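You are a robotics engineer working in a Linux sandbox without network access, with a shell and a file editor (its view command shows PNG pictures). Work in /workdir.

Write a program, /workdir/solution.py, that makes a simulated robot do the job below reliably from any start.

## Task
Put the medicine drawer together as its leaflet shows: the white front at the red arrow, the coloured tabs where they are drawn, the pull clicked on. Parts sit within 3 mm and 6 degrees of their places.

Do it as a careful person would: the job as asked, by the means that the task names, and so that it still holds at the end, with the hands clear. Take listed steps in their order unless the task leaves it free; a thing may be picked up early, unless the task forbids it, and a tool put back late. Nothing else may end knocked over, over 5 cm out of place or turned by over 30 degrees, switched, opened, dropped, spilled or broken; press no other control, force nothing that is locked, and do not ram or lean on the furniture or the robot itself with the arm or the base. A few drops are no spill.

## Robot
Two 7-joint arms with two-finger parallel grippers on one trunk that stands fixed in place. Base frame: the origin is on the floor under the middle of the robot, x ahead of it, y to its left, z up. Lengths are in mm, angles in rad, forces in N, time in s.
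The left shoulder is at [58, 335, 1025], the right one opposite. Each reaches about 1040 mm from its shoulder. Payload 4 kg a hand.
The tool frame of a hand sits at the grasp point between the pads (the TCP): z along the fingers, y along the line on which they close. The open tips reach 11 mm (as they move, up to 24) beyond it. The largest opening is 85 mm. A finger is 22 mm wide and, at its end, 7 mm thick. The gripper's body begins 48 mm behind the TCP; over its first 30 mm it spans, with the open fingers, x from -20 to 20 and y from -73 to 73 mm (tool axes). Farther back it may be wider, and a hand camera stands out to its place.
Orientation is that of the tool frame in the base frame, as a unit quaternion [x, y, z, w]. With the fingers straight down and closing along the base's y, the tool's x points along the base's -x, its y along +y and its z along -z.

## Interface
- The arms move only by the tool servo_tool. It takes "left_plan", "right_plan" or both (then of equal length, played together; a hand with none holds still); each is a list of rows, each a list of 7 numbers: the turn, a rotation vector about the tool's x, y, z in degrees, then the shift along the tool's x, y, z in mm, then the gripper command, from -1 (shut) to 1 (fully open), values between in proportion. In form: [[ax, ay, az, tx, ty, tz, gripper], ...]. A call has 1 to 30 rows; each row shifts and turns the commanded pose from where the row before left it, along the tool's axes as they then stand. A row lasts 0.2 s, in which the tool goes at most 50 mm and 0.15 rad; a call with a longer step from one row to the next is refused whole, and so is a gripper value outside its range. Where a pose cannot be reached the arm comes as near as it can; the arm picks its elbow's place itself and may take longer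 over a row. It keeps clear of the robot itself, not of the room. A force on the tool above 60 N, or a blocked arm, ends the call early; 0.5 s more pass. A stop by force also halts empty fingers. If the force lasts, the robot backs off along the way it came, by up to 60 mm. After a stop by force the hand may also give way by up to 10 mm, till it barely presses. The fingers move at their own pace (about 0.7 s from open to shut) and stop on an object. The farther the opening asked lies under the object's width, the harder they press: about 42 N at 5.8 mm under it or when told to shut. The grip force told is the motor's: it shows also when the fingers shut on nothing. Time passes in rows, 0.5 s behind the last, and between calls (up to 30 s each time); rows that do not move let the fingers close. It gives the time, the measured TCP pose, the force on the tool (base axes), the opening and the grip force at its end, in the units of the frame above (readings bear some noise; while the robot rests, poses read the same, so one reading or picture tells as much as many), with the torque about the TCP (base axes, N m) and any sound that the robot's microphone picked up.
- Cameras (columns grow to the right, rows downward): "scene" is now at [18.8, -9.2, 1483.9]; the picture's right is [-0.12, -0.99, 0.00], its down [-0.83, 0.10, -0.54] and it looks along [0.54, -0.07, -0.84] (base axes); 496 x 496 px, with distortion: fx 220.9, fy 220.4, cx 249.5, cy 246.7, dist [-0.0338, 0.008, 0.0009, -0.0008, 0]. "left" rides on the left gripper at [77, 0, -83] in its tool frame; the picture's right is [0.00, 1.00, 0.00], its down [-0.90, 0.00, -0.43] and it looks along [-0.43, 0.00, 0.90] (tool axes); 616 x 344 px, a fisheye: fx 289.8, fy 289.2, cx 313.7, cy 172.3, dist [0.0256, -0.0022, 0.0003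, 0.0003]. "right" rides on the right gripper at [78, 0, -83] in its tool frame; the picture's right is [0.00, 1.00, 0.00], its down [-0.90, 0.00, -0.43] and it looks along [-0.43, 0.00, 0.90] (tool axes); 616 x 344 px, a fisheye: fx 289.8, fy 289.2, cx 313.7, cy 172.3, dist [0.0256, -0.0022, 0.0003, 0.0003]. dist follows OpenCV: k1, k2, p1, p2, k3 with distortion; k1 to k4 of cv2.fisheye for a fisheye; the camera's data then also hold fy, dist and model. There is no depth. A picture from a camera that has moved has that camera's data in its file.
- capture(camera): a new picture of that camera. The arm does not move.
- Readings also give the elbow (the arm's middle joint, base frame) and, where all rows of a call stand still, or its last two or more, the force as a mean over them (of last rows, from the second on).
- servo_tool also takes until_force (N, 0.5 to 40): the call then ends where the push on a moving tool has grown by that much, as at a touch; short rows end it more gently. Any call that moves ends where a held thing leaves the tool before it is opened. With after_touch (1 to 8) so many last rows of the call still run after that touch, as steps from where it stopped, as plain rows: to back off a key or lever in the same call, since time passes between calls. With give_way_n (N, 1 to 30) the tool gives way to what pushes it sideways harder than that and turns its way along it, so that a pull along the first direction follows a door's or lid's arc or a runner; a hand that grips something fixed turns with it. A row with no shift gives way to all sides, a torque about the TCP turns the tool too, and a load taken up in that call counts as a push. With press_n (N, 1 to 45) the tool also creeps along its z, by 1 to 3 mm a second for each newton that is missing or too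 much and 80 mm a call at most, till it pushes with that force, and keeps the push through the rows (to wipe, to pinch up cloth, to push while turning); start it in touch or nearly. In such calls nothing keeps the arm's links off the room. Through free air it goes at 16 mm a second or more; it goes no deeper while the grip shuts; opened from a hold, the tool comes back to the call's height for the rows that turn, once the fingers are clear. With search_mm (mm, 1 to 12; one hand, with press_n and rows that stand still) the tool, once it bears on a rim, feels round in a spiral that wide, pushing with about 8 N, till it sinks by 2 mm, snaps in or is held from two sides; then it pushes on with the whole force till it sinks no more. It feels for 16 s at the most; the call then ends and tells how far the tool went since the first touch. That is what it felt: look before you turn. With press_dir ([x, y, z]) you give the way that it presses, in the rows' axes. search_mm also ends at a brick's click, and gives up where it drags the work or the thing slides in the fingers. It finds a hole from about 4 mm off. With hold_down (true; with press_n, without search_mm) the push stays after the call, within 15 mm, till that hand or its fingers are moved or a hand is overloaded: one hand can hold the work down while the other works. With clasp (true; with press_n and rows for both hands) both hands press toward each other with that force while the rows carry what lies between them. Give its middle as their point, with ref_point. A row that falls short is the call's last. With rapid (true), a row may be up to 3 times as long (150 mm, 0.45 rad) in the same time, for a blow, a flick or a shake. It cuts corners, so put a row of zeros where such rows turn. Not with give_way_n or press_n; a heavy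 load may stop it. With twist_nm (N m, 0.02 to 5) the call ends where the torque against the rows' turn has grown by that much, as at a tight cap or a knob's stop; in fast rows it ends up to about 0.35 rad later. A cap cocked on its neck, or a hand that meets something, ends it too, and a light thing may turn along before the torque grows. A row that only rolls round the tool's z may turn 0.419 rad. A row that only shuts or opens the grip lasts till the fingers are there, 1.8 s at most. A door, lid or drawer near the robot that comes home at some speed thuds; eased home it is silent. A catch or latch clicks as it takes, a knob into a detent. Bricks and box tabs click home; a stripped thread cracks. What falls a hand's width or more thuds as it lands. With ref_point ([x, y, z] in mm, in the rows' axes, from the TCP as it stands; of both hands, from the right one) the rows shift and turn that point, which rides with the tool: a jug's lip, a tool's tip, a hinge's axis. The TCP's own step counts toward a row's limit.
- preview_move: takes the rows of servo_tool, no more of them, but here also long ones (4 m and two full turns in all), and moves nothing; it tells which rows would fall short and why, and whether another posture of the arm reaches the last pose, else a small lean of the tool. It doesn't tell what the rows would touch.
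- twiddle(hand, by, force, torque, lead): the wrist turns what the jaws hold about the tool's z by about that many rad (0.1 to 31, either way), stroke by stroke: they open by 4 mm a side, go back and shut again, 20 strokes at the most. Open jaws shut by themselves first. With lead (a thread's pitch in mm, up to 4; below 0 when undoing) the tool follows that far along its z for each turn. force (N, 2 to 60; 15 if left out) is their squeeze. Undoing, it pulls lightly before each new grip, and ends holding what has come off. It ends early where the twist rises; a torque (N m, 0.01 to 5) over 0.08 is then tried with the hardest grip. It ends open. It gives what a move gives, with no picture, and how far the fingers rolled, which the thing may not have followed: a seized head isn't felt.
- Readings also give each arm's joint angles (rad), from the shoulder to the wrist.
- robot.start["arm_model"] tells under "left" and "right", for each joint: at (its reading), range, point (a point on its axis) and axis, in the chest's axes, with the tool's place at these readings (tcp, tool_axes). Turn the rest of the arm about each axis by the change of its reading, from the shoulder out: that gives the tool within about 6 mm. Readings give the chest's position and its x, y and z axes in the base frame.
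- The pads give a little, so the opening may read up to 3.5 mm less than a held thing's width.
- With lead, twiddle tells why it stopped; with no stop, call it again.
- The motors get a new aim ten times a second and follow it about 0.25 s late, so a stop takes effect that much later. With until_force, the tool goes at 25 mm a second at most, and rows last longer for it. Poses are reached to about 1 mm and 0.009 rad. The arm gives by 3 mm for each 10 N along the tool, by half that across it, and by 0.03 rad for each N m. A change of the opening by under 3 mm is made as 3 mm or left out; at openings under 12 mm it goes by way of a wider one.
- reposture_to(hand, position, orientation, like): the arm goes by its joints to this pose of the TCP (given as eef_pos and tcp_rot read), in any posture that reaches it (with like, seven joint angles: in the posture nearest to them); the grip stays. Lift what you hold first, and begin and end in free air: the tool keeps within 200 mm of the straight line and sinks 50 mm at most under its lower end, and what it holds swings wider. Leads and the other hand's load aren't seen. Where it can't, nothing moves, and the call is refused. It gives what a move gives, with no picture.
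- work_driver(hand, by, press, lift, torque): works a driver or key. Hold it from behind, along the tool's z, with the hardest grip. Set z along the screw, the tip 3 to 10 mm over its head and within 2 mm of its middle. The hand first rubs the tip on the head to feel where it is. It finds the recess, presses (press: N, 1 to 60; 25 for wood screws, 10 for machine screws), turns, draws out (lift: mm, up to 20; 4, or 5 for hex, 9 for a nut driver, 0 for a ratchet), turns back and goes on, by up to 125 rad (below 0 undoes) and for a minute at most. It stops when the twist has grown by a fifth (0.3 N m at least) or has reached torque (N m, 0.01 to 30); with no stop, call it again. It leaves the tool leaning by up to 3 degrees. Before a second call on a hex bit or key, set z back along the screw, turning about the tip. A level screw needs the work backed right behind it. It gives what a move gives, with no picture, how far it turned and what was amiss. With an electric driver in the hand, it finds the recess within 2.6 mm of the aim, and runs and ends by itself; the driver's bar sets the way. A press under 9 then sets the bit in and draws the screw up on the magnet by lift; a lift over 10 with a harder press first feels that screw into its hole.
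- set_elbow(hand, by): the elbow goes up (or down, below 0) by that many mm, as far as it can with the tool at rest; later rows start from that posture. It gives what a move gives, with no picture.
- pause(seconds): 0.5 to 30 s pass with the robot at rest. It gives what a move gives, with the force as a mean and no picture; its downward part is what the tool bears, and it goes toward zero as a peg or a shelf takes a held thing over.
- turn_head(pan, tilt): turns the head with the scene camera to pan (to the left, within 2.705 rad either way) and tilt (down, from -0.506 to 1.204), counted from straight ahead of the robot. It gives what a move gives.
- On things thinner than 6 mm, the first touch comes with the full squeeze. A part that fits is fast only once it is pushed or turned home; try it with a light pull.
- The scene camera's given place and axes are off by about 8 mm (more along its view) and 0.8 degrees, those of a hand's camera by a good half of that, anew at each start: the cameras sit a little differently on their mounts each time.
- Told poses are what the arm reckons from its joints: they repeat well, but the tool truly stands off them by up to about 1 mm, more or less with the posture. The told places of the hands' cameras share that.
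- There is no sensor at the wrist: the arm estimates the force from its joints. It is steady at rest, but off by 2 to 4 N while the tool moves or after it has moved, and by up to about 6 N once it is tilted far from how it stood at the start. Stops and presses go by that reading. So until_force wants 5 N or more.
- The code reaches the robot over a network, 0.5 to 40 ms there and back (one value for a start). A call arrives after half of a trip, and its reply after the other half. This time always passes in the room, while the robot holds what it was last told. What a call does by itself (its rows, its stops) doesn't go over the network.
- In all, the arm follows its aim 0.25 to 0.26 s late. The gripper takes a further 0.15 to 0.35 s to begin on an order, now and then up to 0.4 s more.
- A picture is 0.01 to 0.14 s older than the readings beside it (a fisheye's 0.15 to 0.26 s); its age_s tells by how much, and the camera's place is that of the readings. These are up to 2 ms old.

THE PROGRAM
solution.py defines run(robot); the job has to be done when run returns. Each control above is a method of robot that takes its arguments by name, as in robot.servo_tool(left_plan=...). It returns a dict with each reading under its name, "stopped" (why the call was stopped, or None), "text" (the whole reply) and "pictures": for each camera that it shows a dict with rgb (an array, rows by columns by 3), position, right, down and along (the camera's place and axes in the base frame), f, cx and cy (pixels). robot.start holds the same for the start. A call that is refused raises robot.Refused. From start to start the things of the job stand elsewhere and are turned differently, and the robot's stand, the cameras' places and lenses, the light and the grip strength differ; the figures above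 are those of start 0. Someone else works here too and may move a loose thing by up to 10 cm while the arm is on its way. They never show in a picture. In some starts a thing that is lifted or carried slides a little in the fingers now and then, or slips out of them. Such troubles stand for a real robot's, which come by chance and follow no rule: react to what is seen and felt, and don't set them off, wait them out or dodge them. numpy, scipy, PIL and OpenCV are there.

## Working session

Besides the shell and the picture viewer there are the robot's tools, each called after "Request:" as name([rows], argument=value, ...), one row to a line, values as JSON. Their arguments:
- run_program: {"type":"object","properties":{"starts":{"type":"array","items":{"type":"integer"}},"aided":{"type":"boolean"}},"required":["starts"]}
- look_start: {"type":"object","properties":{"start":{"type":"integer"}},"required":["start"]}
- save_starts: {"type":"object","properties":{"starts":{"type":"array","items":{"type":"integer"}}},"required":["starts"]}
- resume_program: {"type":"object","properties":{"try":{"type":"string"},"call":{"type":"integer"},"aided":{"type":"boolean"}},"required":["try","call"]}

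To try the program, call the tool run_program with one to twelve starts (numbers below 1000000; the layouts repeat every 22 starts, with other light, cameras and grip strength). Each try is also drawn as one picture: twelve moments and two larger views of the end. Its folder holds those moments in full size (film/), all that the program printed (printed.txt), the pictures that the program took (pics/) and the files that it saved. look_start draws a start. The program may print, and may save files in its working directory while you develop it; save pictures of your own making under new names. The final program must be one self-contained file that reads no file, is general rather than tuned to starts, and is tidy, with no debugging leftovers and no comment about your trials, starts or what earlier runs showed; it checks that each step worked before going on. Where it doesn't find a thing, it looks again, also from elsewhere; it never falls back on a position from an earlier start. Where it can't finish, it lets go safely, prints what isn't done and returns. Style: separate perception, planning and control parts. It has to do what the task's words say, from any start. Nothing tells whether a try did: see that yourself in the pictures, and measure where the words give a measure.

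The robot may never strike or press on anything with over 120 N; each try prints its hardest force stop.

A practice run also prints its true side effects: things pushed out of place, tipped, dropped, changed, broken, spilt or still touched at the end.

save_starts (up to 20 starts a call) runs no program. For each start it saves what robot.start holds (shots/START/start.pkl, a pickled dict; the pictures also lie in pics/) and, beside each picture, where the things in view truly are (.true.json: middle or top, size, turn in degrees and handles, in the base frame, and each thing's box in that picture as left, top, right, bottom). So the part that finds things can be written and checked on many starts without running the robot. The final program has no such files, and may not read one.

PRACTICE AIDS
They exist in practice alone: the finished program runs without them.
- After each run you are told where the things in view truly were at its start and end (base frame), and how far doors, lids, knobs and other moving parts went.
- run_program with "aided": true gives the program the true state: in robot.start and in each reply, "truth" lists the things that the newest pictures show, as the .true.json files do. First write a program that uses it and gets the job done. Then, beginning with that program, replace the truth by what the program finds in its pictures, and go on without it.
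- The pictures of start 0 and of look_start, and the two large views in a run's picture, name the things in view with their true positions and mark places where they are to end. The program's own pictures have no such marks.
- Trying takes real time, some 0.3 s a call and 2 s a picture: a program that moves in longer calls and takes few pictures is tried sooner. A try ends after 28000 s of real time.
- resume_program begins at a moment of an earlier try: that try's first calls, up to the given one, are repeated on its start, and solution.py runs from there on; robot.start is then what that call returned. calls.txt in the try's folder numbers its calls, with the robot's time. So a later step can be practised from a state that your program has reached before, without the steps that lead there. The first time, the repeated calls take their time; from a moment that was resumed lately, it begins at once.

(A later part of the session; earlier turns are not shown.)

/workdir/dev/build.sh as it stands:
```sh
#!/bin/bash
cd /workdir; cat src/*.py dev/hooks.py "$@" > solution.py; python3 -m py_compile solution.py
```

Request:
resume_program(try="032_start17", call=380)

```text
start 17: the program ran to its end; ended at 1455 s after 172 calls; force stops 0; side effects: none; picture: runs/034_start17/film.png
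truly, at the start (base frame, mm): drawer front middle [560.0, 125.0, 786.0], turned -90.0 degrees; drawer back middle [620.0, 125.0, 776.0], turned 90.0 degrees; long divider middle [680.0, -215.0, 774.0], turned 0.0 degrees; short divider middle [680.0, 125.0, 774.0], turned -90.0 degrees; red index tab middle [680.0, -280.0, 775.0], turned -90.0 degrees; short divider middle [800.0, 125.0, 774.0], turned -90.0 degrees; yellow index tab middle [740.0, -280.0, 775.0], turned -90.0 degrees; short divider middle [740.0, 125.0, 774.0], turned -90.0 degrees; blue index tab middle [800.0, -280.0, 775.0], turned -90.0 degrees; name plate middle [670.0, -348.0, 769.0], turned -90.0 degrees; teal pull middle [565.0, -284.0, 776.0], turned -121.0 degrees; medicine drawer carcass middle [690.0, -80.0, 778.0], turned -90.0 degrees; drawer parts board middle [680.0, -80.0, 760.0], turned -90.0 degrees; folded green t-shirt middle [661.0, -525.0, 771.0], turned -89.0 degrees; folded green t-shirt middle [660.0, -534.0, 750.0], turned -91.0 degrees; plaster pack middle [565.0, 320.0, 748.0], turned -87.0 degrees
truly, at the end (base frame, mm): drawer front middle [590.0, -79.0, 791.0], turned -90.0 degrees; drawer back middle [791.0, -80.0, 781.0], turned 90.0 degrees; long divider middle [691.0, -80.0, 779.0], turned 0.0 degrees; short divider middle [741.0, -80.0, 779.0], turned -90.0 degrees; red index tab middle [641.0, -43.0, 804.0], turned -90.0 degrees; short divider middle [641.0, -80.0, 779.0], turned -90.0 degrees; yellow index tab middle [691.0, -116.0, 804.0], turned -90.0 degrees; short divider middle [691.0, -80.0, 779.0], turned -90.0 degrees; blue index tab middle [741.0, -44.0, 804.0], turned -91.0 degrees; name plate middle [637.0, -302.0, 752.0], turned -90.0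 degrees; teal pull middle [580.0, -79.0, 806.0], turned -90.0 degrees; medicine drawer carcass middle [691.0, -80.0, 778.0], turned -90.0 degrees; drawer parts board middle [680.0, -80.0, 760.0], turned -90.0 degrees; folded green t-shirt middle [661.0, -525.0, 771.0], turned -89.0 degrees; folded green t-shirt middle [660.0, -534.0, 750.0], turned -91.0 degrees; plaster pack middle [565.0, 320.0, 748.0], turned -87.0 degrees
```

```bash
cd /workdir && grep "TRIAL\|Error\|Trouble\|passed its" runs/034*/log.txt | sed 's/\.00//g' | cut -c1-140
```

```text
 997.6 TRIAL r w50.0 tip[-1 0 18] z[-1 0 -0] x[0 -0 -1] 49.90
1040.4 TRIAL r w50.0 tip[-1 -0 25] z[-1 0 -0] x[0 -0 -1] 49.90
1084.8 TRIAL r w50.0 tip[-1 -1 5] z[-1 0 -0] x[0 -0 -1] 49.90
1131.6 TRIAL r w36.0 tip[-1 -12 18] z[-1 0 -0] x[0 1 -0] 35.50
1174.5 TRIAL r w36.0 tip[-1 16 19] z[-1 0 -0] x[0 1 0] 36
1224.1 TRIAL r w36.0 tip[-1 -12 18] z[-1 0 -0] x[-0 -1 0] 35.50
1266.3 TRIAL r w36.0 tip[-1 16 17] z[-1 0 0] x[-0 -1 -0] 36
1295.2 TRIAL the fingers did not get hold of the name plate
1361.9 TRIAL the fingers did not get hold of the name plate
1449.5 TRIAL r w36.0 tip[-1 8 18] z[-1 0 0] x[0 1 -0] 35.50
```

```bash
cd /workdir && awk '$1>1270 && $1<1365' runs/034*/log.txt | grep "PICK\|reached\|felt\|gripped\|FIND" | sed 's/\.00//g' | cut -c1-120; grep felt runs/034*/log.txt | awk '{printf "%s ", $6}'; python3 dev/final.py /tmp/final.py; dev/build.sh
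```

```text
1271.7 PICK name plate r w50.0 tip[-1 0 34] z[-1 0 0] x[-0 0 -1] 22 skew 0
1280.3 reached [-0.89 1.10 0.58 -0.23 -0.22 0.08] [0.60 -0.50 0.20]
1284.2 felt down [0.89 -0.23 2.08 0 0 -0.49]
1291.4 gripped 0 50 [-0.60 1.60 11.50] [2.87 -1.27 -4.52 0.12 0.57 -0.49]
1302.9 FIND name plate 786 0.98 0.93 0.47 [-72.43 -225.10 1.56 0.56 89.94 -0.22]
1333.8 FIND name plate 290 0.99 0.97 -0.20 [-72.54 -225.10 1.03 -0.09 89.84 -0.73]
1333.8 PICK name plate r w50.0 tip[-1 0 14] z[-1 0 0] x[-0 0 -1] 22 skew 0
1352.4 reached [0.24 0.10 0.13 -0.23 0.12 -0.16] [-0.50 0.50 -0.50]
1356.3 felt down [0.73 -0.20 2.03 0 0.11 -0.04]
1358.9 gripped 25.20 50 [0 -1 2.90] [3.04 0.48 -5.07 0.12 0.34 0.19]
1.94 1.95 1.76 0.93 1.10 1.56 1.87 2.08 2.03 0.92 2306 lines
```

```bash
cd /workdir && python3 dev/final.py /tmp/final.py && wc -l /tmp/final.py solution.py && ls
```

```text
2306 lines
  2306 /tmp/final.py
  2408 solution.py
  4714 total
__pycache__
dev
old
pics
runs
shots
solution.py
src
start0
```

Request:
run_program(starts=[32,33,34,35,36,37,38,39,40,41])

```text
start 32: the program ran to its end; ended at 631 s after 304 calls; force stops 0; side effects: none; picture: runs/035_start32/film.png
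truly, at the start (base frame, mm): drawer front middle [560.0, 225.0, 786.0], turned -90.0 degrees; drawer back middle [620.0, 225.0, 776.0], turned 90.0 degrees; long divider middle [680.0, -115.0, 774.0], turned 0.0 degrees; short divider middle [680.0, 225.0, 774.0], turned -90.0 degrees; red index tab middle [680.0, -180.0, 775.0], turned -90.0 degrees; short divider middle [800.0, 225.0, 774.0], turned -90.0 degrees; yellow index tab middle [740.0, -180.0, 775.0], turned -90.0 degrees; short divider middle [740.0, 225.0, 774.0], turned -90.0 degrees; blue index tab middle [800.0, -180.0, 775.0], turned -90.0 degrees; name plate middle [670.0, -248.0, 769.0], turned -90.0 degrees; teal pull middle [580.0, -205.0, 779.0], turned -90.0 degrees; plaster pack middle [565.0, 420.0, 748.0], turned -87.0 degrees; folded green t-shirt middle [661.0, -425.0, 771.0], turned -89.0 degrees; gauze pack middle [640.0, 415.0, 748.0], turned -94.0 degrees; folded green t-shirt middle [660.0, -434.0, 750.0], turned -91.0 degrees
truly, at the end (base frame, mm): drawer front middle [591.0, 18.0, 791.0], turned -90.0 degrees; drawer back middle [792.0, 20.0, 781.0], turned 90.0 degrees; long divider middle [691.0, 19.0, 779.0], turned 0.0 degrees; short divider middle [742.0, 20.0, 779.0], turned -90.0 degrees; red index tab middle [642.0, 55.0, 804.0], turned -89.0 degrees; short divider middle [642.0, 19.0, 779.0], turned -90.0 degrees; yellow index tab middle [692.0, -17.0, 804.0], turned -90.0 degrees; short divider middle [692.0, 19.0, 779.0], turned -90.0 degrees; blue index tab middle [742.0, 56.0, 804.0], turned -90.0 degrees; name plate middle [582.0, 19.0, 809.0], turned -90.0 degrees; teal pull middle [581.0, 18.0, 806.0], turned -90.0 degrees; plaster pack middle [565.0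, 420.0, 748.0], turned -87.0 degrees; folded green t-shirt middle [661.0, -425.0, 771.0], turned -89.0 degrees; gauze pack middle [640.0, 415.0, 748.0], turned -94.0 degrees; folded green t-shirt middle [660.0, -434.0, 750.0], turned -91.0 degrees; ointment pack middle [715.0, 420.0, 748.0], turned -88.0 degrees
Try 1 for the third short divider: the part slipped out of the fingers.
Try 2 for the third short divider: the fingers did not get hold of the third short divider.
The drawer is put together.

start 33: the program ran to its end; ended at 745 s after 339 calls; force stops 0; side effects: none; picture: runs/035_start33/film.png
truly, at the start (base frame, mm): drawer front middle [560.0, 225.0, 786.0], turned -90.0 degrees; drawer back middle [620.0, 225.0, 776.0], turned 90.0 degrees; long divider middle [680.0, -115.0, 774.0], turned 0.0 degrees; short divider middle [680.0, 225.0, 774.0], turned -90.0 degrees; red index tab middle [680.0, -180.0, 775.0], turned -90.0 degrees; short divider middle [800.0, 225.0, 774.0], turned -90.0 degrees; yellow index tab middle [740.0, -180.0, 775.0], turned -90.0 degrees; short divider middle [740.0, 225.0, 774.0], turned -90.0 degrees; blue index tab middle [800.0, -180.0, 775.0], turned -90.0 degrees; name plate middle [670.0, -248.0, 769.0], turned -90.0 degrees; teal pull middle [562.0, -169.0, 771.0], turned 78.0 degrees; folded green t-shirt middle [661.0, -425.0, 771.0], turned -89.0 degrees; plaster pack middle [565.0, 420.0, 748.0], turned -87.0 degrees; folded green t-shirt middle [660.0, -433.0, 750.0], turned -91.0 degrees; medicine drawer carcass middle [690.0, 20.0, 778.0], turned -90.0 degrees; gauze pack middle [640.0, 415.0, 748.0], turned -94.0 degrees
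truly, at the end (base frame, mm): drawer front middle [591.0, 20.0, 791.0], turned -90.0 degrees; drawer back middle [791.0, 19.0, 781.0], turned 90.0 degrees; long divider middle [691.0, 20.0, 779.0], turned 0.0 degrees; short divider middle [741.0, 20.0, 779.0], turned -90.0 degrees; red index tab middle [642.0, 56.0, 804.0], turned -89.0 degrees; short divider middle [641.0, 20.0, 779.0], turned -90.0 degrees; yellow index tab middle [691.0, -16.0, 804.0], turned -90.0 degrees; short divider middle [691.0, 20.0, 779.0], turned -90.0 degrees; blue index tab middle [742.0, 56.0, 804.0], turned -91.0 degrees; name plate middle [582.0, 20.0, 809.0], turned -90.0 degrees; teal pull middle [581.0, 20.0, 806.0], turned -90.0 degrees; plaster pack middle [565.0, 420.0, 748.0], turned -87.0 degrees; folded green t-shirt middle [661.0, -425.0, 771.0], turned -89.0 degrees; gauze pack middle [640.0, 415.0, 748.0], turned -94.0 degrees; folded green t-shirt middle [660.0, -433.0, 750.0], turned -91.0 degrees; ointment pack middle [715.0, 420.0, 748.0], turned -88.0 degrees
Try 1 for the pull: the fingers did not get hold of the pull.
Try 1 for the name plate: the left hand did not get to its place (out of reach).
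The drawer is put together.

start 34: the program ran to its end; ended at 587 s after 319 calls; force stops 0; side effects: none; picture: runs/035_start34/film.png
truly, at the start (base frame, mm): drawer front middle [560.0, 225.0, 786.0], turned -90.0 degrees; drawer back middle [620.0, 225.0, 776.0], turned 90.0 degrees; long divider middle [680.0, -115.0, 774.0], turned 0.0 degrees; short divider middle [680.0, 225.0, 774.0], turned -90.0 degrees; red index tab middle [680.0, -180.0, 775.0], turned -90.0 degrees; short divider middle [800.0, 225.0, 774.0], turned -90.0 degrees; yellow index tab middle [740.0, -180.0, 775.0], turned -90.0 degrees; short divider middle [740.0, 225.0, 774.0], turned -90.0 degrees; blue index tab middle [800.0, -180.0, 775.0], turned -90.0 degrees; name plate middle [670.0, -248.0, 769.0], turned -90.0 degrees; teal pull middle [580.0, -205.0, 779.0], turned -90.0 degrees; folded green t-shirt middle [661.0, -425.0, 771.0], turned -89.0 degrees; plaster pack middle [565.0, 420.0, 748.0], turned -87.0 degrees; folded green t-shirt middle [660.0, -434.0, 750.0], turned -91.0 degrees; gauze pack middle [640.0, 415.0, 748.0], turned -94.0 degrees
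truly, at the end (base frame, mm): drawer front middle [591.0, 20.0, 791.0], turned -90.0 degrees; drawer back middle [791.0, 20.0, 781.0], turned 90.0 degrees; long divider middle [690.0, 20.0, 779.0], turned 0.0 degrees; short divider middle [740.0, 20.0, 779.0], turned -90.0 degrees; red index tab middle [641.0, 57.0, 804.0], turned -90.0 degrees; short divider middle [641.0, 20.0, 779.0], turned -90.0 degrees; yellow index tab middle [691.0, -16.0, 804.0], turned -90.0 degrees; short divider middle [691.0, 20.0, 779.0], turned -90.0 degrees; blue index tab middle [740.0, 57.0, 804.0], turned -90.0 degrees; name plate middle [582.0, 20.0, 809.0], turned -90.0 degrees; teal pull middle [580.0, 20.0, 806.0], turned -90.0 degrees; plaster pack middle [565.0, 420.0, 748.0], turned -87.0 degrees; folded green t-shirt middle [661.0, -425.0, 771.0], turned -89.0 degrees; gauze pack middle [640.0, 415.0, 748.0], turned -94.0 degrees; folded green t-shirt middle [660.0, -434.0, 750.0], turned -91.0 degrees; ointment pack middle [715.0, 420.0, 748.0], turned -88.0 degrees
The drawer is put together.

start 35: the program ran to its end; ended at 499 s after 273 calls; force stops 0; side effects: none; picture: runs/035_start35/film.png
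truly, at the start (base frame, mm): drawer front middle [560.0, 225.0, 786.0], turned -90.0 degrees; drawer back middle [620.0, 225.0, 776.0], turned 90.0 degrees; long divider middle [680.0, -115.0, 774.0], turned 0.0 degrees; short divider middle [680.0, 225.0, 774.0], turned -90.0 degrees; red index tab middle [680.0, -180.0, 775.0], turned -90.0 degrees; short divider middle [800.0, 225.0, 774.0], turned -90.0 degrees; yellow index tab middle [740.0, -180.0, 775.0], turned -90.0 degrees; short divider middle [740.0, 225.0, 774.0], turned -90.0 degrees; blue index tab middle [800.0, -180.0, 775.0], turned -90.0 degrees; name plate middle [670.0, -248.0, 769.0], turned -90.0 degrees; teal pull middle [580.0, -205.0, 779.0], turned -90.0 degrees; folded green t-shirt middle [661.0, -425.0, 771.0], turned -89.0 degrees; folded green t-shirt middle [660.0, -434.0, 750.0], turned -91.0 degrees; medicine drawer carcass middle [690.0, 20.0, 778.0], turned -90.0 degrees; drawer parts board middle [680.0, 20.0, 760.0], turned -90.0 degrees
truly, at the end (base frame, mm): drawer front middle [591.0, 18.0, 791.0], turned -90.0 degrees; drawer back middle [791.0, 20.0, 781.0], turned 90.0 degrees; long divider middle [691.0, 19.0, 779.0], turned 0.0 degrees; short divider middle [741.0, 20.0, 779.0], turned -90.0 degrees; red index tab middle [641.0, 55.0, 804.0], turned -88.0 degrees; short divider middle [641.0, 19.0, 779.0], turned -90.0 degrees; yellow index tab middle [692.0, -17.0, 804.0], turned -90.0 degrees; short divider middle [691.0, 19.0, 779.0], turned -90.0 degrees; blue index tab middle [741.0, 56.0, 804.0], turned -89.0 degrees; name plate middle [582.0, 19.0, 809.0], turned -89.0 degrees; teal pull middle [581.0, 18.0, 806.0], turned -89.0 degrees; plaster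 pack middle [565.0, 420.0, 748.0], turned -87.0 degrees; folded green t-shirt middle [661.0, -425.0, 771.0], turned -89.0 degrees; gauze pack middle [640.0, 415.0, 748.0], turned -94.0 degrees; folded green t-shirt middle [660.0, -434.0, 750.0], turned -91.0 degrees; ointment pack middle [715.0, 420.0, 748.0], turned -88.0 degrees
The drawer is put together.

start 36: the program ran to its end; ended at 610 s after 304 calls; force stops 0; side effects: none; picture: runs/035_start36/film.png
truly, at the start (base frame, mm): drawer front middle [560.0, 225.0, 786.0], turned -90.0 degrees; drawer back middle [620.0, 225.0, 776.0], turned 90.0 degrees; long divider middle [680.0, -115.0, 774.0], turned 0.0 degrees; short divider middle [680.0, 225.0, 774.0], turned -90.0 degrees; red index tab middle [680.0, -180.0, 775.0], turned -90.0 degrees; short divider middle [800.0, 225.0, 774.0], turned -90.0 degrees; yellow index tab middle [740.0, -180.0, 775.0], turned -90.0 degrees; short divider middle [740.0, 225.0, 774.0], turned -90.0 degrees; blue index tab middle [800.0, -180.0, 775.0], turned -90.0 degrees; name plate middle [670.0, -248.0, 769.0], turned -90.0 degrees; teal pull middle [563.0, -165.0, 771.0], turned 82.0 degrees; medicine drawer carcass middle [690.0, 20.0, 778.0], turned -90.0 degrees; drawer parts board middle [680.0, 20.0, 760.0], turned -90.0 degrees; folded green t-shirt middle [661.0, -425.0, 771.0], turned -89.0 degrees; folded green t-shirt middle [660.0, -434.0, 750.0], turned -91.0 degrees; plaster pack middle [565.0, 420.0, 748.0], turned -87.0 degrees
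truly, at the end (base frame, mm): drawer front middle [591.0, 21.0, 791.0], turned -90.0 degrees; drawer back middle [791.0, 20.0, 781.0], turned 90.0 degrees; long divider middle [691.0, 20.0, 779.0], turned 0.0 degrees; short divider middle [741.0, 20.0, 779.0], turned -90.0 degrees; red index tab middle [641.0, 56.0, 804.0], turned -90.0 degrees; short divider middle [641.0, 20.0, 779.0], turned -90.0 degrees; yellow index tab middle [691.0, -17.0, 804.0], turned -90.0 degrees; short divider middle [691.0, 20.0, 779.0], turned -90.0 degrees; blue index tab middle [741.0, 57.0, 804.0], turned -90.0 degrees; name plate middle [582.0, 21.0, 809.0], turned -90.0 degrees; teal pull middle [581.0, 21.0, 806.0], turned -90.0 degrees; plaster pack middle [565.0, 420.0, 748.0], turned -87.0 degrees; folded green t-shirt middle [661.0, -425.0, 771.0], turned -89.0 degrees; gauze pack middle [640.0, 415.0, 748.0], turned -94.0 degrees; folded green t-shirt middle [660.0, -434.0, 750.0], turned -91.0 degrees; ointment pack middle [715.0, 420.0, 748.0], turned -88.0 degrees
Try 1 for the blue tab: there is no free way for the right hand.
The drawer is put together.

start 37: the program ran to its end; ended at 473 s after 265 calls; force stops 0; side effects: none; picture: runs/035_start37/film.png
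truly, at the start (base frame, mm): drawer front middle [560.0, 175.0, 786.0], turned -90.0 degrees; drawer back middle [620.0, 175.0, 776.0], turned 90.0 degrees; long divider middle [680.0, -165.0, 774.0], turned 0.0 degrees; short divider middle [680.0, 175.0, 774.0], turned -90.0 degrees; red index tab middle [680.0, -230.0, 775.0], turned -90.0 degrees; short divider middle [800.0, 175.0, 774.0], turned -90.0 degrees; yellow index tab middle [740.0, -230.0, 775.0], turned -90.0 degrees; short divider middle [740.0, 175.0, 774.0], turned -90.0 degrees; blue index tab middle [800.0, -230.0, 775.0], turned -90.0 degrees; name plate middle [670.0, -298.0, 769.0], turned -90.0 degrees; teal pull middle [580.0, -255.0, 779.0], turned -90.0 degrees; folded green t-shirt middle [661.0, -475.0, 771.0], turned -89.0 degrees; folded green t-shirt middle [660.0, -484.0, 750.0], turned -91.0 degrees; medicine drawer carcass middle [690.0, -30.0, 778.0], turned -90.0 degrees; drawer parts board middle [680.0, -30.0, 760.0], turned -90.0 degrees
truly, at the end (base frame, mm): drawer front middle [592.0, -29.0, 791.0], turned -90.0 degrees; drawer back middle [791.0, -30.0, 781.0], turned 90.0 degrees; long divider middle [691.0, -30.0, 779.0], turned 0.0 degrees; short divider middle [741.0, -30.0, 779.0], turned -91.0 degrees; red index tab middle [642.0, 7.0, 804.0], turned -89.0 degrees; short divider middle [642.0, -29.0, 779.0], turned -90.0 degrees; yellow index tab middle [692.0, -67.0, 804.0], turned -90.0 degrees; short divider middle [692.0, -30.0, 779.0], turned -90.0 degrees; blue index tab middle [741.0, 7.0, 804.0], turned -91.0 degrees; name plate middle [583.0, -30.0, 809.0], turned -91.0 degrees; teal pull middle [581.0, -29.0, 806.0], turned -91.0 degrees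; plaster pack middle [565.0, 370.0, 748.0], turned -87.0 degrees; folded green t-shirt middle [661.0, -475.0, 771.0], turned -89.0 degrees; gauze pack middle [640.0, 365.0, 748.0], turned -94.0 degrees; folded green t-shirt middle [660.0, -484.0, 750.0], turned -91.0 degrees; ointment pack middle [715.0, 370.0, 748.0], turned -88.0 degrees
The drawer is put together.

start 38: the program ran to its end; ended at 485 s after 262 calls; force stops 0; side effects: none; picture: runs/035_start38/film.png
truly, at the start (base frame, mm): drawer front middle [560.0, 225.0, 786.0], turned -90.0 degrees; drawer back middle [620.0, 225.0, 776.0], turned 90.0 degrees; long divider middle [680.0, -115.0, 774.0], turned 0.0 degrees; short divider middle [680.0, 225.0, 774.0], turned -90.0 degrees; red index tab middle [680.0, -180.0, 775.0], turned -90.0 degrees; short divider middle [800.0, 225.0, 774.0], turned -90.0 degrees; yellow index tab middle [740.0, -180.0, 775.0], turned -90.0 degrees; short divider middle [740.0, 225.0, 774.0], turned -90.0 degrees; blue index tab middle [800.0, -180.0, 775.0], turned -90.0 degrees; name plate middle [670.0, -248.0, 769.0], turned -90.0 degrees; teal pull middle [580.0, -205.0, 779.0], turned -90.0 degrees; folded green t-shirt middle [661.0, -425.0, 771.0], turned -89.0 degrees; folded green t-shirt middle [660.0, -434.0, 750.0], turned -91.0 degrees; medicine drawer carcass middle [690.0, 20.0, 778.0], turned -90.0 degrees; drawer parts board middle [680.0, 20.0, 760.0], turned -90.0 degrees
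truly, at the end (base frame, mm): drawer front middle [590.0, 19.0, 791.0], turned -90.0 degrees; drawer back middle [790.0, 20.0, 781.0], turned 90.0 degrees; long divider middle [690.0, 20.0, 779.0], turned 0.0 degrees; short divider middle [739.0, 20.0, 779.0], turned -90.0 degrees; red index tab middle [640.0, 56.0, 804.0], turned -88.0 degrees; short divider middle [640.0, 20.0, 779.0], turned -90.0 degrees; yellow index tab middle [691.0, -15.0, 804.0], turned -90.0 degrees; short divider middle [690.0, 20.0, 779.0], turned -90.0 degrees; blue index tab middle [739.0, 56.0, 804.0], turned -90.0 degrees; name plate middle [581.0, 19.0, 809.0], turned -90.0 degrees; teal pull middle [580.0, 19.0, 806.0], turned -90.0 degrees; plaster pack middle [565.0, 420.0, 748.0], turned -87.0 degrees; folded green t-shirt middle [661.0, -425.0, 771.0], turned -89.0 degrees; gauze pack middle [640.0, 415.0, 748.0], turned -94.0 degrees; folded green t-shirt middle [660.0, -434.0, 750.0], turned -91.0 degrees; ointment pack middle [715.0, 420.0, 748.0], turned -88.0 degrees
The drawer is put together.

start 39: the program ran to its end; ended at 636 s after 281 calls; force stops 0; side effects: none; picture: runs/035_start39/film.png
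truly, at the start (base frame, mm): drawer front middle [560.0, 125.0, 786.0], turned -90.0 degrees; drawer back middle [620.0, 125.0, 776.0], turned 90.0 degrees; long divider middle [680.0, -215.0, 774.0], turned 0.0 degrees; short divider middle [680.0, 125.0, 774.0], turned -90.0 degrees; red index tab middle [680.0, -280.0, 775.0], turned -90.0 degrees; short divider middle [800.0, 125.0, 774.0], turned -90.0 degrees; yellow index tab middle [740.0, -280.0, 775.0], turned -90.0 degrees; short divider middle [740.0, 125.0, 774.0], turned -90.0 degrees; blue index tab middle [800.0, -280.0, 775.0], turned -90.0 degrees; name plate middle [670.0, -348.0, 769.0], turned -90.0 degrees; teal pull middle [565.0, -284.0, 776.0], turned -121.0 degrees; folded green t-shirt middle [661.0, -525.0, 771.0], turned -89.0 degrees; folded green t-shirt middle [660.0, -534.0, 750.0], turned -91.0 degrees; purple dish middle [870.0, -615.0, 751.0], turned -90.0 degrees; medicine drawer carcass middle [690.0, -80.0, 778.0], turned -90.0 degrees; drawer parts board middle [680.0, -80.0, 760.0], turned -90.0 degrees
truly, at the end (base frame, mm): drawer front middle [592.0, -79.0, 791.0], turned -90.0 degrees; drawer back middle [793.0, -79.0, 781.0], turned 90.0 degrees; long divider middle [692.0, -80.0, 779.0], turned 0.0 degrees; short divider middle [743.0, -79.0, 779.0], turned -90.0 degrees; red index tab middle [643.0, -43.0, 804.0], turned -89.0 degrees; short divider middle [643.0, -80.0, 779.0], turned -90.0 degrees; yellow index tab middle [693.0, -116.0, 804.0], turned -90.0 degrees; short divider middle [693.0, -80.0, 779.0], turned -90.0 degrees; blue index tab middle [743.0, -43.0, 804.0], turned -90.0 degrees; name plate middle [583.0, -79.0, 809.0], turned -90.0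 degrees; teal pull middle [582.0, -79.0, 806.0], turned -90.0 degrees; plaster pack middle [565.0, 320.0, 748.0], turned -87.0 degrees; folded green t-shirt middle [661.0, -525.0, 771.0], turned -89.0 degrees; gauze pack middle [640.0, 315.0, 748.0], turned -94.0 degrees; folded green t-shirt middle [660.0, -534.0, 750.0], turned -91.0 degrees; ointment pack middle [715.0, 320.0, 748.0], turned -88.0 degrees
The drawer is put together.

start 40: the program ran to its end; ended at 494 s after 278 calls; force stops 0; side effects: none; picture: runs/035_start40/film.png
truly, at the start (base frame, mm): drawer front middle [560.0, 225.0, 786.0], turned -90.0 degrees; drawer back middle [620.0, 225.0, 776.0], turned 90.0 degrees; long divider middle [680.0, -115.0, 774.0], turned 0.0 degrees; short divider middle [680.0, 225.0, 774.0], turned -90.0 degrees; red index tab middle [680.0, -180.0, 775.0], turned -90.0 degrees; short divider middle [800.0, 225.0, 774.0], turned -90.0 degrees; yellow index tab middle [740.0, -180.0, 775.0], turned -90.0 degrees; short divider middle [740.0, 225.0, 774.0], turned -90.0 degrees; blue index tab middle [800.0, -180.0, 775.0], turned -90.0 degrees; name plate middle [670.0, -248.0, 769.0], turned -90.0 degrees; teal pull middle [574.0, -187.0, 775.0], turned -87.0 degrees; folded green t-shirt middle [661.0, -425.0, 771.0], turned -89.0 degrees; folded green t-shirt middle [660.0, -434.0, 750.0], turned -91.0 degrees; medicine drawer carcass middle [690.0, 20.0, 778.0], turned -90.0 degrees; drawer parts board middle [680.0, 20.0, 760.0], turned -90.0 degrees
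truly, at the end (base frame, mm): drawer front middle [590.0, 18.0, 791.0], turned -90.0 degrees; drawer back middle [790.0, 19.0, 781.0], turned 90.0 degrees; long divider middle [690.0, 19.0, 779.0], turned 0.0 degrees; short divider middle [740.0, 20.0, 779.0], turned -90.0 degrees; red index tab middle [640.0, 55.0, 804.0], turned -89.0 degrees; short divider middle [640.0, 18.0, 779.0], turned -90.0 degrees; yellow index tab middle [690.0, -17.0, 804.0], turned -89.0 degrees; short divider middle [690.0, 19.0, 779.0], turned -90.0 degrees; blue index tab middle [739.0, 57.0, 804.0], turned -90.0 degrees; name plate middle [581.0, 17.0, 809.0], turned -89.0 degrees; teal pull middle [580.0, 18.0, 806.0], turned -89.0 degrees; plaster pack middle [565.0, 420.0, 748.0], turned -87.0 degrees; folded green t-shirt middle [661.0, -425.0, 771.0], turned -89.0 degrees; gauze pack middle [640.0, 415.0, 748.0], turned -94.0 degrees; folded green t-shirt middle [660.0, -434.0, 750.0], turned -91.0 degrees; ointment pack middle [715.0, 420.0, 748.0], turned -88.0 degrees
The drawer is put together.

start 41: the program ran to its end; ended at 559 s after 278 calls; force stops 0; side effects: none; picture: runs/035_start41/film.png
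truly, at the start (base frame, mm): drawer front middle [560.0, 225.0, 786.0], turned -90.0 degrees; drawer back middle [620.0, 225.0, 776.0], turned 90.0 degrees; long divider middle [680.0, -115.0, 774.0], turned 0.0 degrees; short divider middle [680.0, 225.0, 774.0], turned -90.0 degrees; red index tab middle [680.0, -180.0, 775.0], turned -90.0 degrees; short divider middle [800.0, 225.0, 774.0], turned -90.0 degrees; yellow index tab middle [740.0, -180.0, 775.0], turned -90.0 degrees; short divider middle [740.0, 225.0, 774.0], turned -90.0 degrees; blue index tab middle [800.0, -180.0, 775.0], turned -90.0 degrees; name plate middle [670.0, -248.0, 769.0], turned -90.0 degrees; teal pull middle [552.0, -167.0, 771.0], turned -143.0 degrees; folded green t-shirt middle [661.0, -425.0, 771.0], turned -89.0 degrees; folded green t-shirt middle [660.0, -434.0, 750.0], turned -91.0 degrees; plaster pack middle [565.0, 420.0, 748.0], turned -87.0 degrees; gauze pack middle [640.0, 415.0, 748.0], turned -94.0 degrees
truly, at the end (base frame, mm): drawer front middle [592.0, 18.0, 791.0], turned -90.0 degrees; drawer back middle [792.0, 19.0, 781.0], turned 90.0 degrees; long divider middle [691.0, 19.0, 779.0], turned 0.0 degrees; short divider middle [742.0, 19.0, 779.0], turned -90.0 degrees; red index tab middle [642.0, 54.0, 804.0], turned -88.0 degrees; short divider middle [642.0, 18.0, 779.0], turned -90.0 degrees; yellow index tab middle [692.0, -17.0, 804.0], turned -90.0 degrees; short divider middle [692.0, 18.0, 779.0], turned -90.0 degrees; blue index tab middle [742.0, 57.0, 804.0], turned -90.0 degrees; name plate middle [582.0, 18.0, 809.0], turned -89.0 degrees; teal pull middle [581.0, 18.0, 806.0], turned -89.0 degrees; plaster pack middle [565.0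, 420.0, 748.0], turned -87.0 degrees; folded green t-shirt middle [661.0, -425.0, 771.0], turned -89.0 degrees; gauze pack middle [640.0, 415.0, 748.0], turned -94.0 degrees; folded green t-shirt middle [660.0, -434.0, 750.0], turned -91.0 degrees; ointment pack middle [715.0, 420.0, 748.0], turned -88.0 degrees
The drawer is put together.
```

```bash
cd /workdir; cat dev/lg.sh; ls runs/035_start33 | head -20; W=200 dev/lg.sh 035_start33 | tail -120
```

```text
#!/bin/bash
# lg.sh RUN [from-pattern] [n]
f=$(ls -d /workdir/runs/$1* | head -1)/log.txt
awk -v pat="${2:-.}" '$0~pat{p=1} p' $f | grep -v -E "shows|force on the tool changed|best of" | sed 's/\.00//g; s/^ *//' | awk '{ if ($2 ~ /^\[v/) printf " %s", $2; else printf "\n%s", $0 }' | cut -c1-${W:-185} | head -n ${3:-60}
calls.txt
film
film.png
log.txt
pics
printed.txt
solution.py
state_105.pkl
state_126.pkl
state_148.pkl
state_169.pkl
state_191.pkl
state_212.pkl
state_227.pkl
state_263.pkl
state_277.pkl
state_331.pkl
state_40.pkl
state_61.pkl
state_83.pkl

12.0 reposture [-0.58 0.20 -0.04 1.78 -0.47 1.09 1.52] [468.29 -18.22 59.30 79.02] [0.02 0.49 -0.21 0.16 -0.03 -0.29]
15.5 reposture [-0.58 0.20 -0.04 1.78 -0.47 1.09 1.53] [468.45 18.22 59.33 -79.07] [-0.23 0.21 0 -0.10 -0.03 0.04]
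16.6 board 0.69 [680 14 750]
29.9 kit [689.77 20.22 751.82 -0 -0 -0.07] [[-5.93 -0.06 -1.33 -0.33 0.18 0.08] [-0.53 5.70 -6.23 -0.07 0.38 0.35]]
29.9 arrow [1.23 0.04]
29.9 FIND pull 1373 0.46 0.96 0.97 [-137.78 -187.41 1.05 -1.60 0.62 167.97] [v001_survey] [v002_leaflet]
63.2 plan 6284.50 [0.85 0.86 0.58] [0.07 0.02 0.07] -1.18
63.2 plans [5.09 6.37]
63.2 PICK back l w8.0 tip[0 38 40] z[0 -0.71 -0.71] x[0 -0.70 0.70] 22 skew 0 [v003_pick]
75.9 reached [0.17 0.18 0.09 0.13 0.15 -0.05] [0.90 0.70 2.60]
77.4 gripped 8.10 8 [0.80 0.40 2.70] [0.17 0.18 -0.05 0.13 0.15 -0.05]
78.8 lifted 8.10
78.8 plans [2]
82.7 in fingers 2 [511.76 516.01] 516.01 0.68
82.7 measure [0.63 0.72] [-0.75 -1.54 -0.12 -0.21 -0.01 0.04] base [0.90 0.77] [v004_held]
82.7 miss [-1.91 -1.83 10.82 -0.29 0.09 0.55] 4.56
87.6 in fingers 2 [593.40 592.73] 593.40 0.73
87.6 measure [0.90 0.64] [-0.19 3.27 -3.48 4.45 -0.25 0.18] base [0.88 0.80] [v005_held]
87.6 miss [-0.35 3.09 -3.42 4.74 -0.27 0.21] 6.50
91.0 in fingers 2 [561.99 563.56] 563.56 0.76
91.0 measure [0.87 0.70] [-0.34 -0.40 0.04 0.13 0.27 0.11] base [0.94 0.80] [v006_held]
91.0 miss [-0.13 -0.44 0.41 -0.07 -0.15 0.42] 6.62
99.7 lowered [0.13 -0.68 -0.24 0.19 -0.17 0.16] [-0.20 0.30 6.20]
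102.9 in place [0.70]
102.9 SEATED back True [0.05 -0.34 -0.13 0.18 0.10 0.09] [v007_done]
102.9 checkpoint at call 40
102.9 plans [1.08 1.01]
102.9 PICK front r w8.0 tip[0 1 30] z[0 0.26 -0.97] x[0 1 0.30] 22 skew 0 [v008_pick]
111.5 reached [-0.20 0.08 0.26 0.15 -0.14 0.03] [0.30 0.60 0.90]
113.0 gripped 8.10 8 [0 0.30 1.40] [-0.25 0.08 0.04 0.14 0.03 0.11]
114.5 lifted 8.10
114.5 plans [0.68]
118.0 in fingers 2 [1014.24 1011.98] 1014.24 0.79
118.0 measure [0.66 0.84] [-0.74 1.47 -0.04 0.12 0.73 -0.08] base [0.64 0.71] [v009_held]
118.0 miss [0.34 -0.69 10.64 -0.12 0.37 0.50] 0.69
123.2 in fingers 2 [1095.24 1099.72] 1099.72 0.76
123.2 measure [0.60 0.80] [0.19 0.11 -0.11 -0.04 -0.11 -0] base [0.64 0.72] [v010_held]
123.2 miss [0.26 0.51 -0.11 0.32 -0.15 -0.02] 0.69
131.9 lowered [0.56 -0.34 0.23 -0.16 -0.15 -0.02] [-1 -0.80 4.30]
135.2 in place [0.77]
135.2 SEATED front True [0.17 -0.50 -0.02 0.07 0.16 0.09] [v011_done]
135.2 checkpoint at call 61
135.2 plans [1.49 1.55]
135.2 PICK long divider l w4.0 tip[0 0 25] z[0 -0.26 -0.97] x[0 -1 0.30] 22 skew 0 [v012_pick]
144.7 reached [0.02 -0.49 0.86 0.10 -0.06 -0.23] [-1.40 -0.50 2.40]
147.3 gripped 3.90 4 [-0.80 0.20 2] [0.14 0.21 -0.35 -0.03 -0.06 -0.13]
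148.7 lifted 3.90
148.7 plans [1.15]
152.7 in fingers 2 [1538.45 1539.13] 1539.13 0.76
152.7 measure [0.77 0.74] [-0.37 -0.08 -0.71 0.02 -0.28 0.21] base [0.67 0.69] [v013_held]
152.7 miss [0.16 0.02 10.12 -0.09 -0.29 -0.24] 1.14
157.9 in fingers 2 [1555.81 1556.44] 1556.44 0.74
157.9 measure [0.79 0.71] [-0.20 0.23 -0 0.04 -0.03 0.05] base [0.62 0.73] [v014_held]
157.9 miss [-0.08 0.93 0.71 -0.06 -0.32 -0.17] 1.14
166.8 lowered [-0.57 -0.77 -0.68 -0.06 0.05 0.01] [-0.60 1.70 5.80]
170.3 in place [0.67]
170.3 SEATED long divider True [-0.18 -0.49 -0.36 -0 -0.55 -0.02] [v015_done]
170.3 checkpoint at call 83
170.3 plans [1.28 1.26]
```

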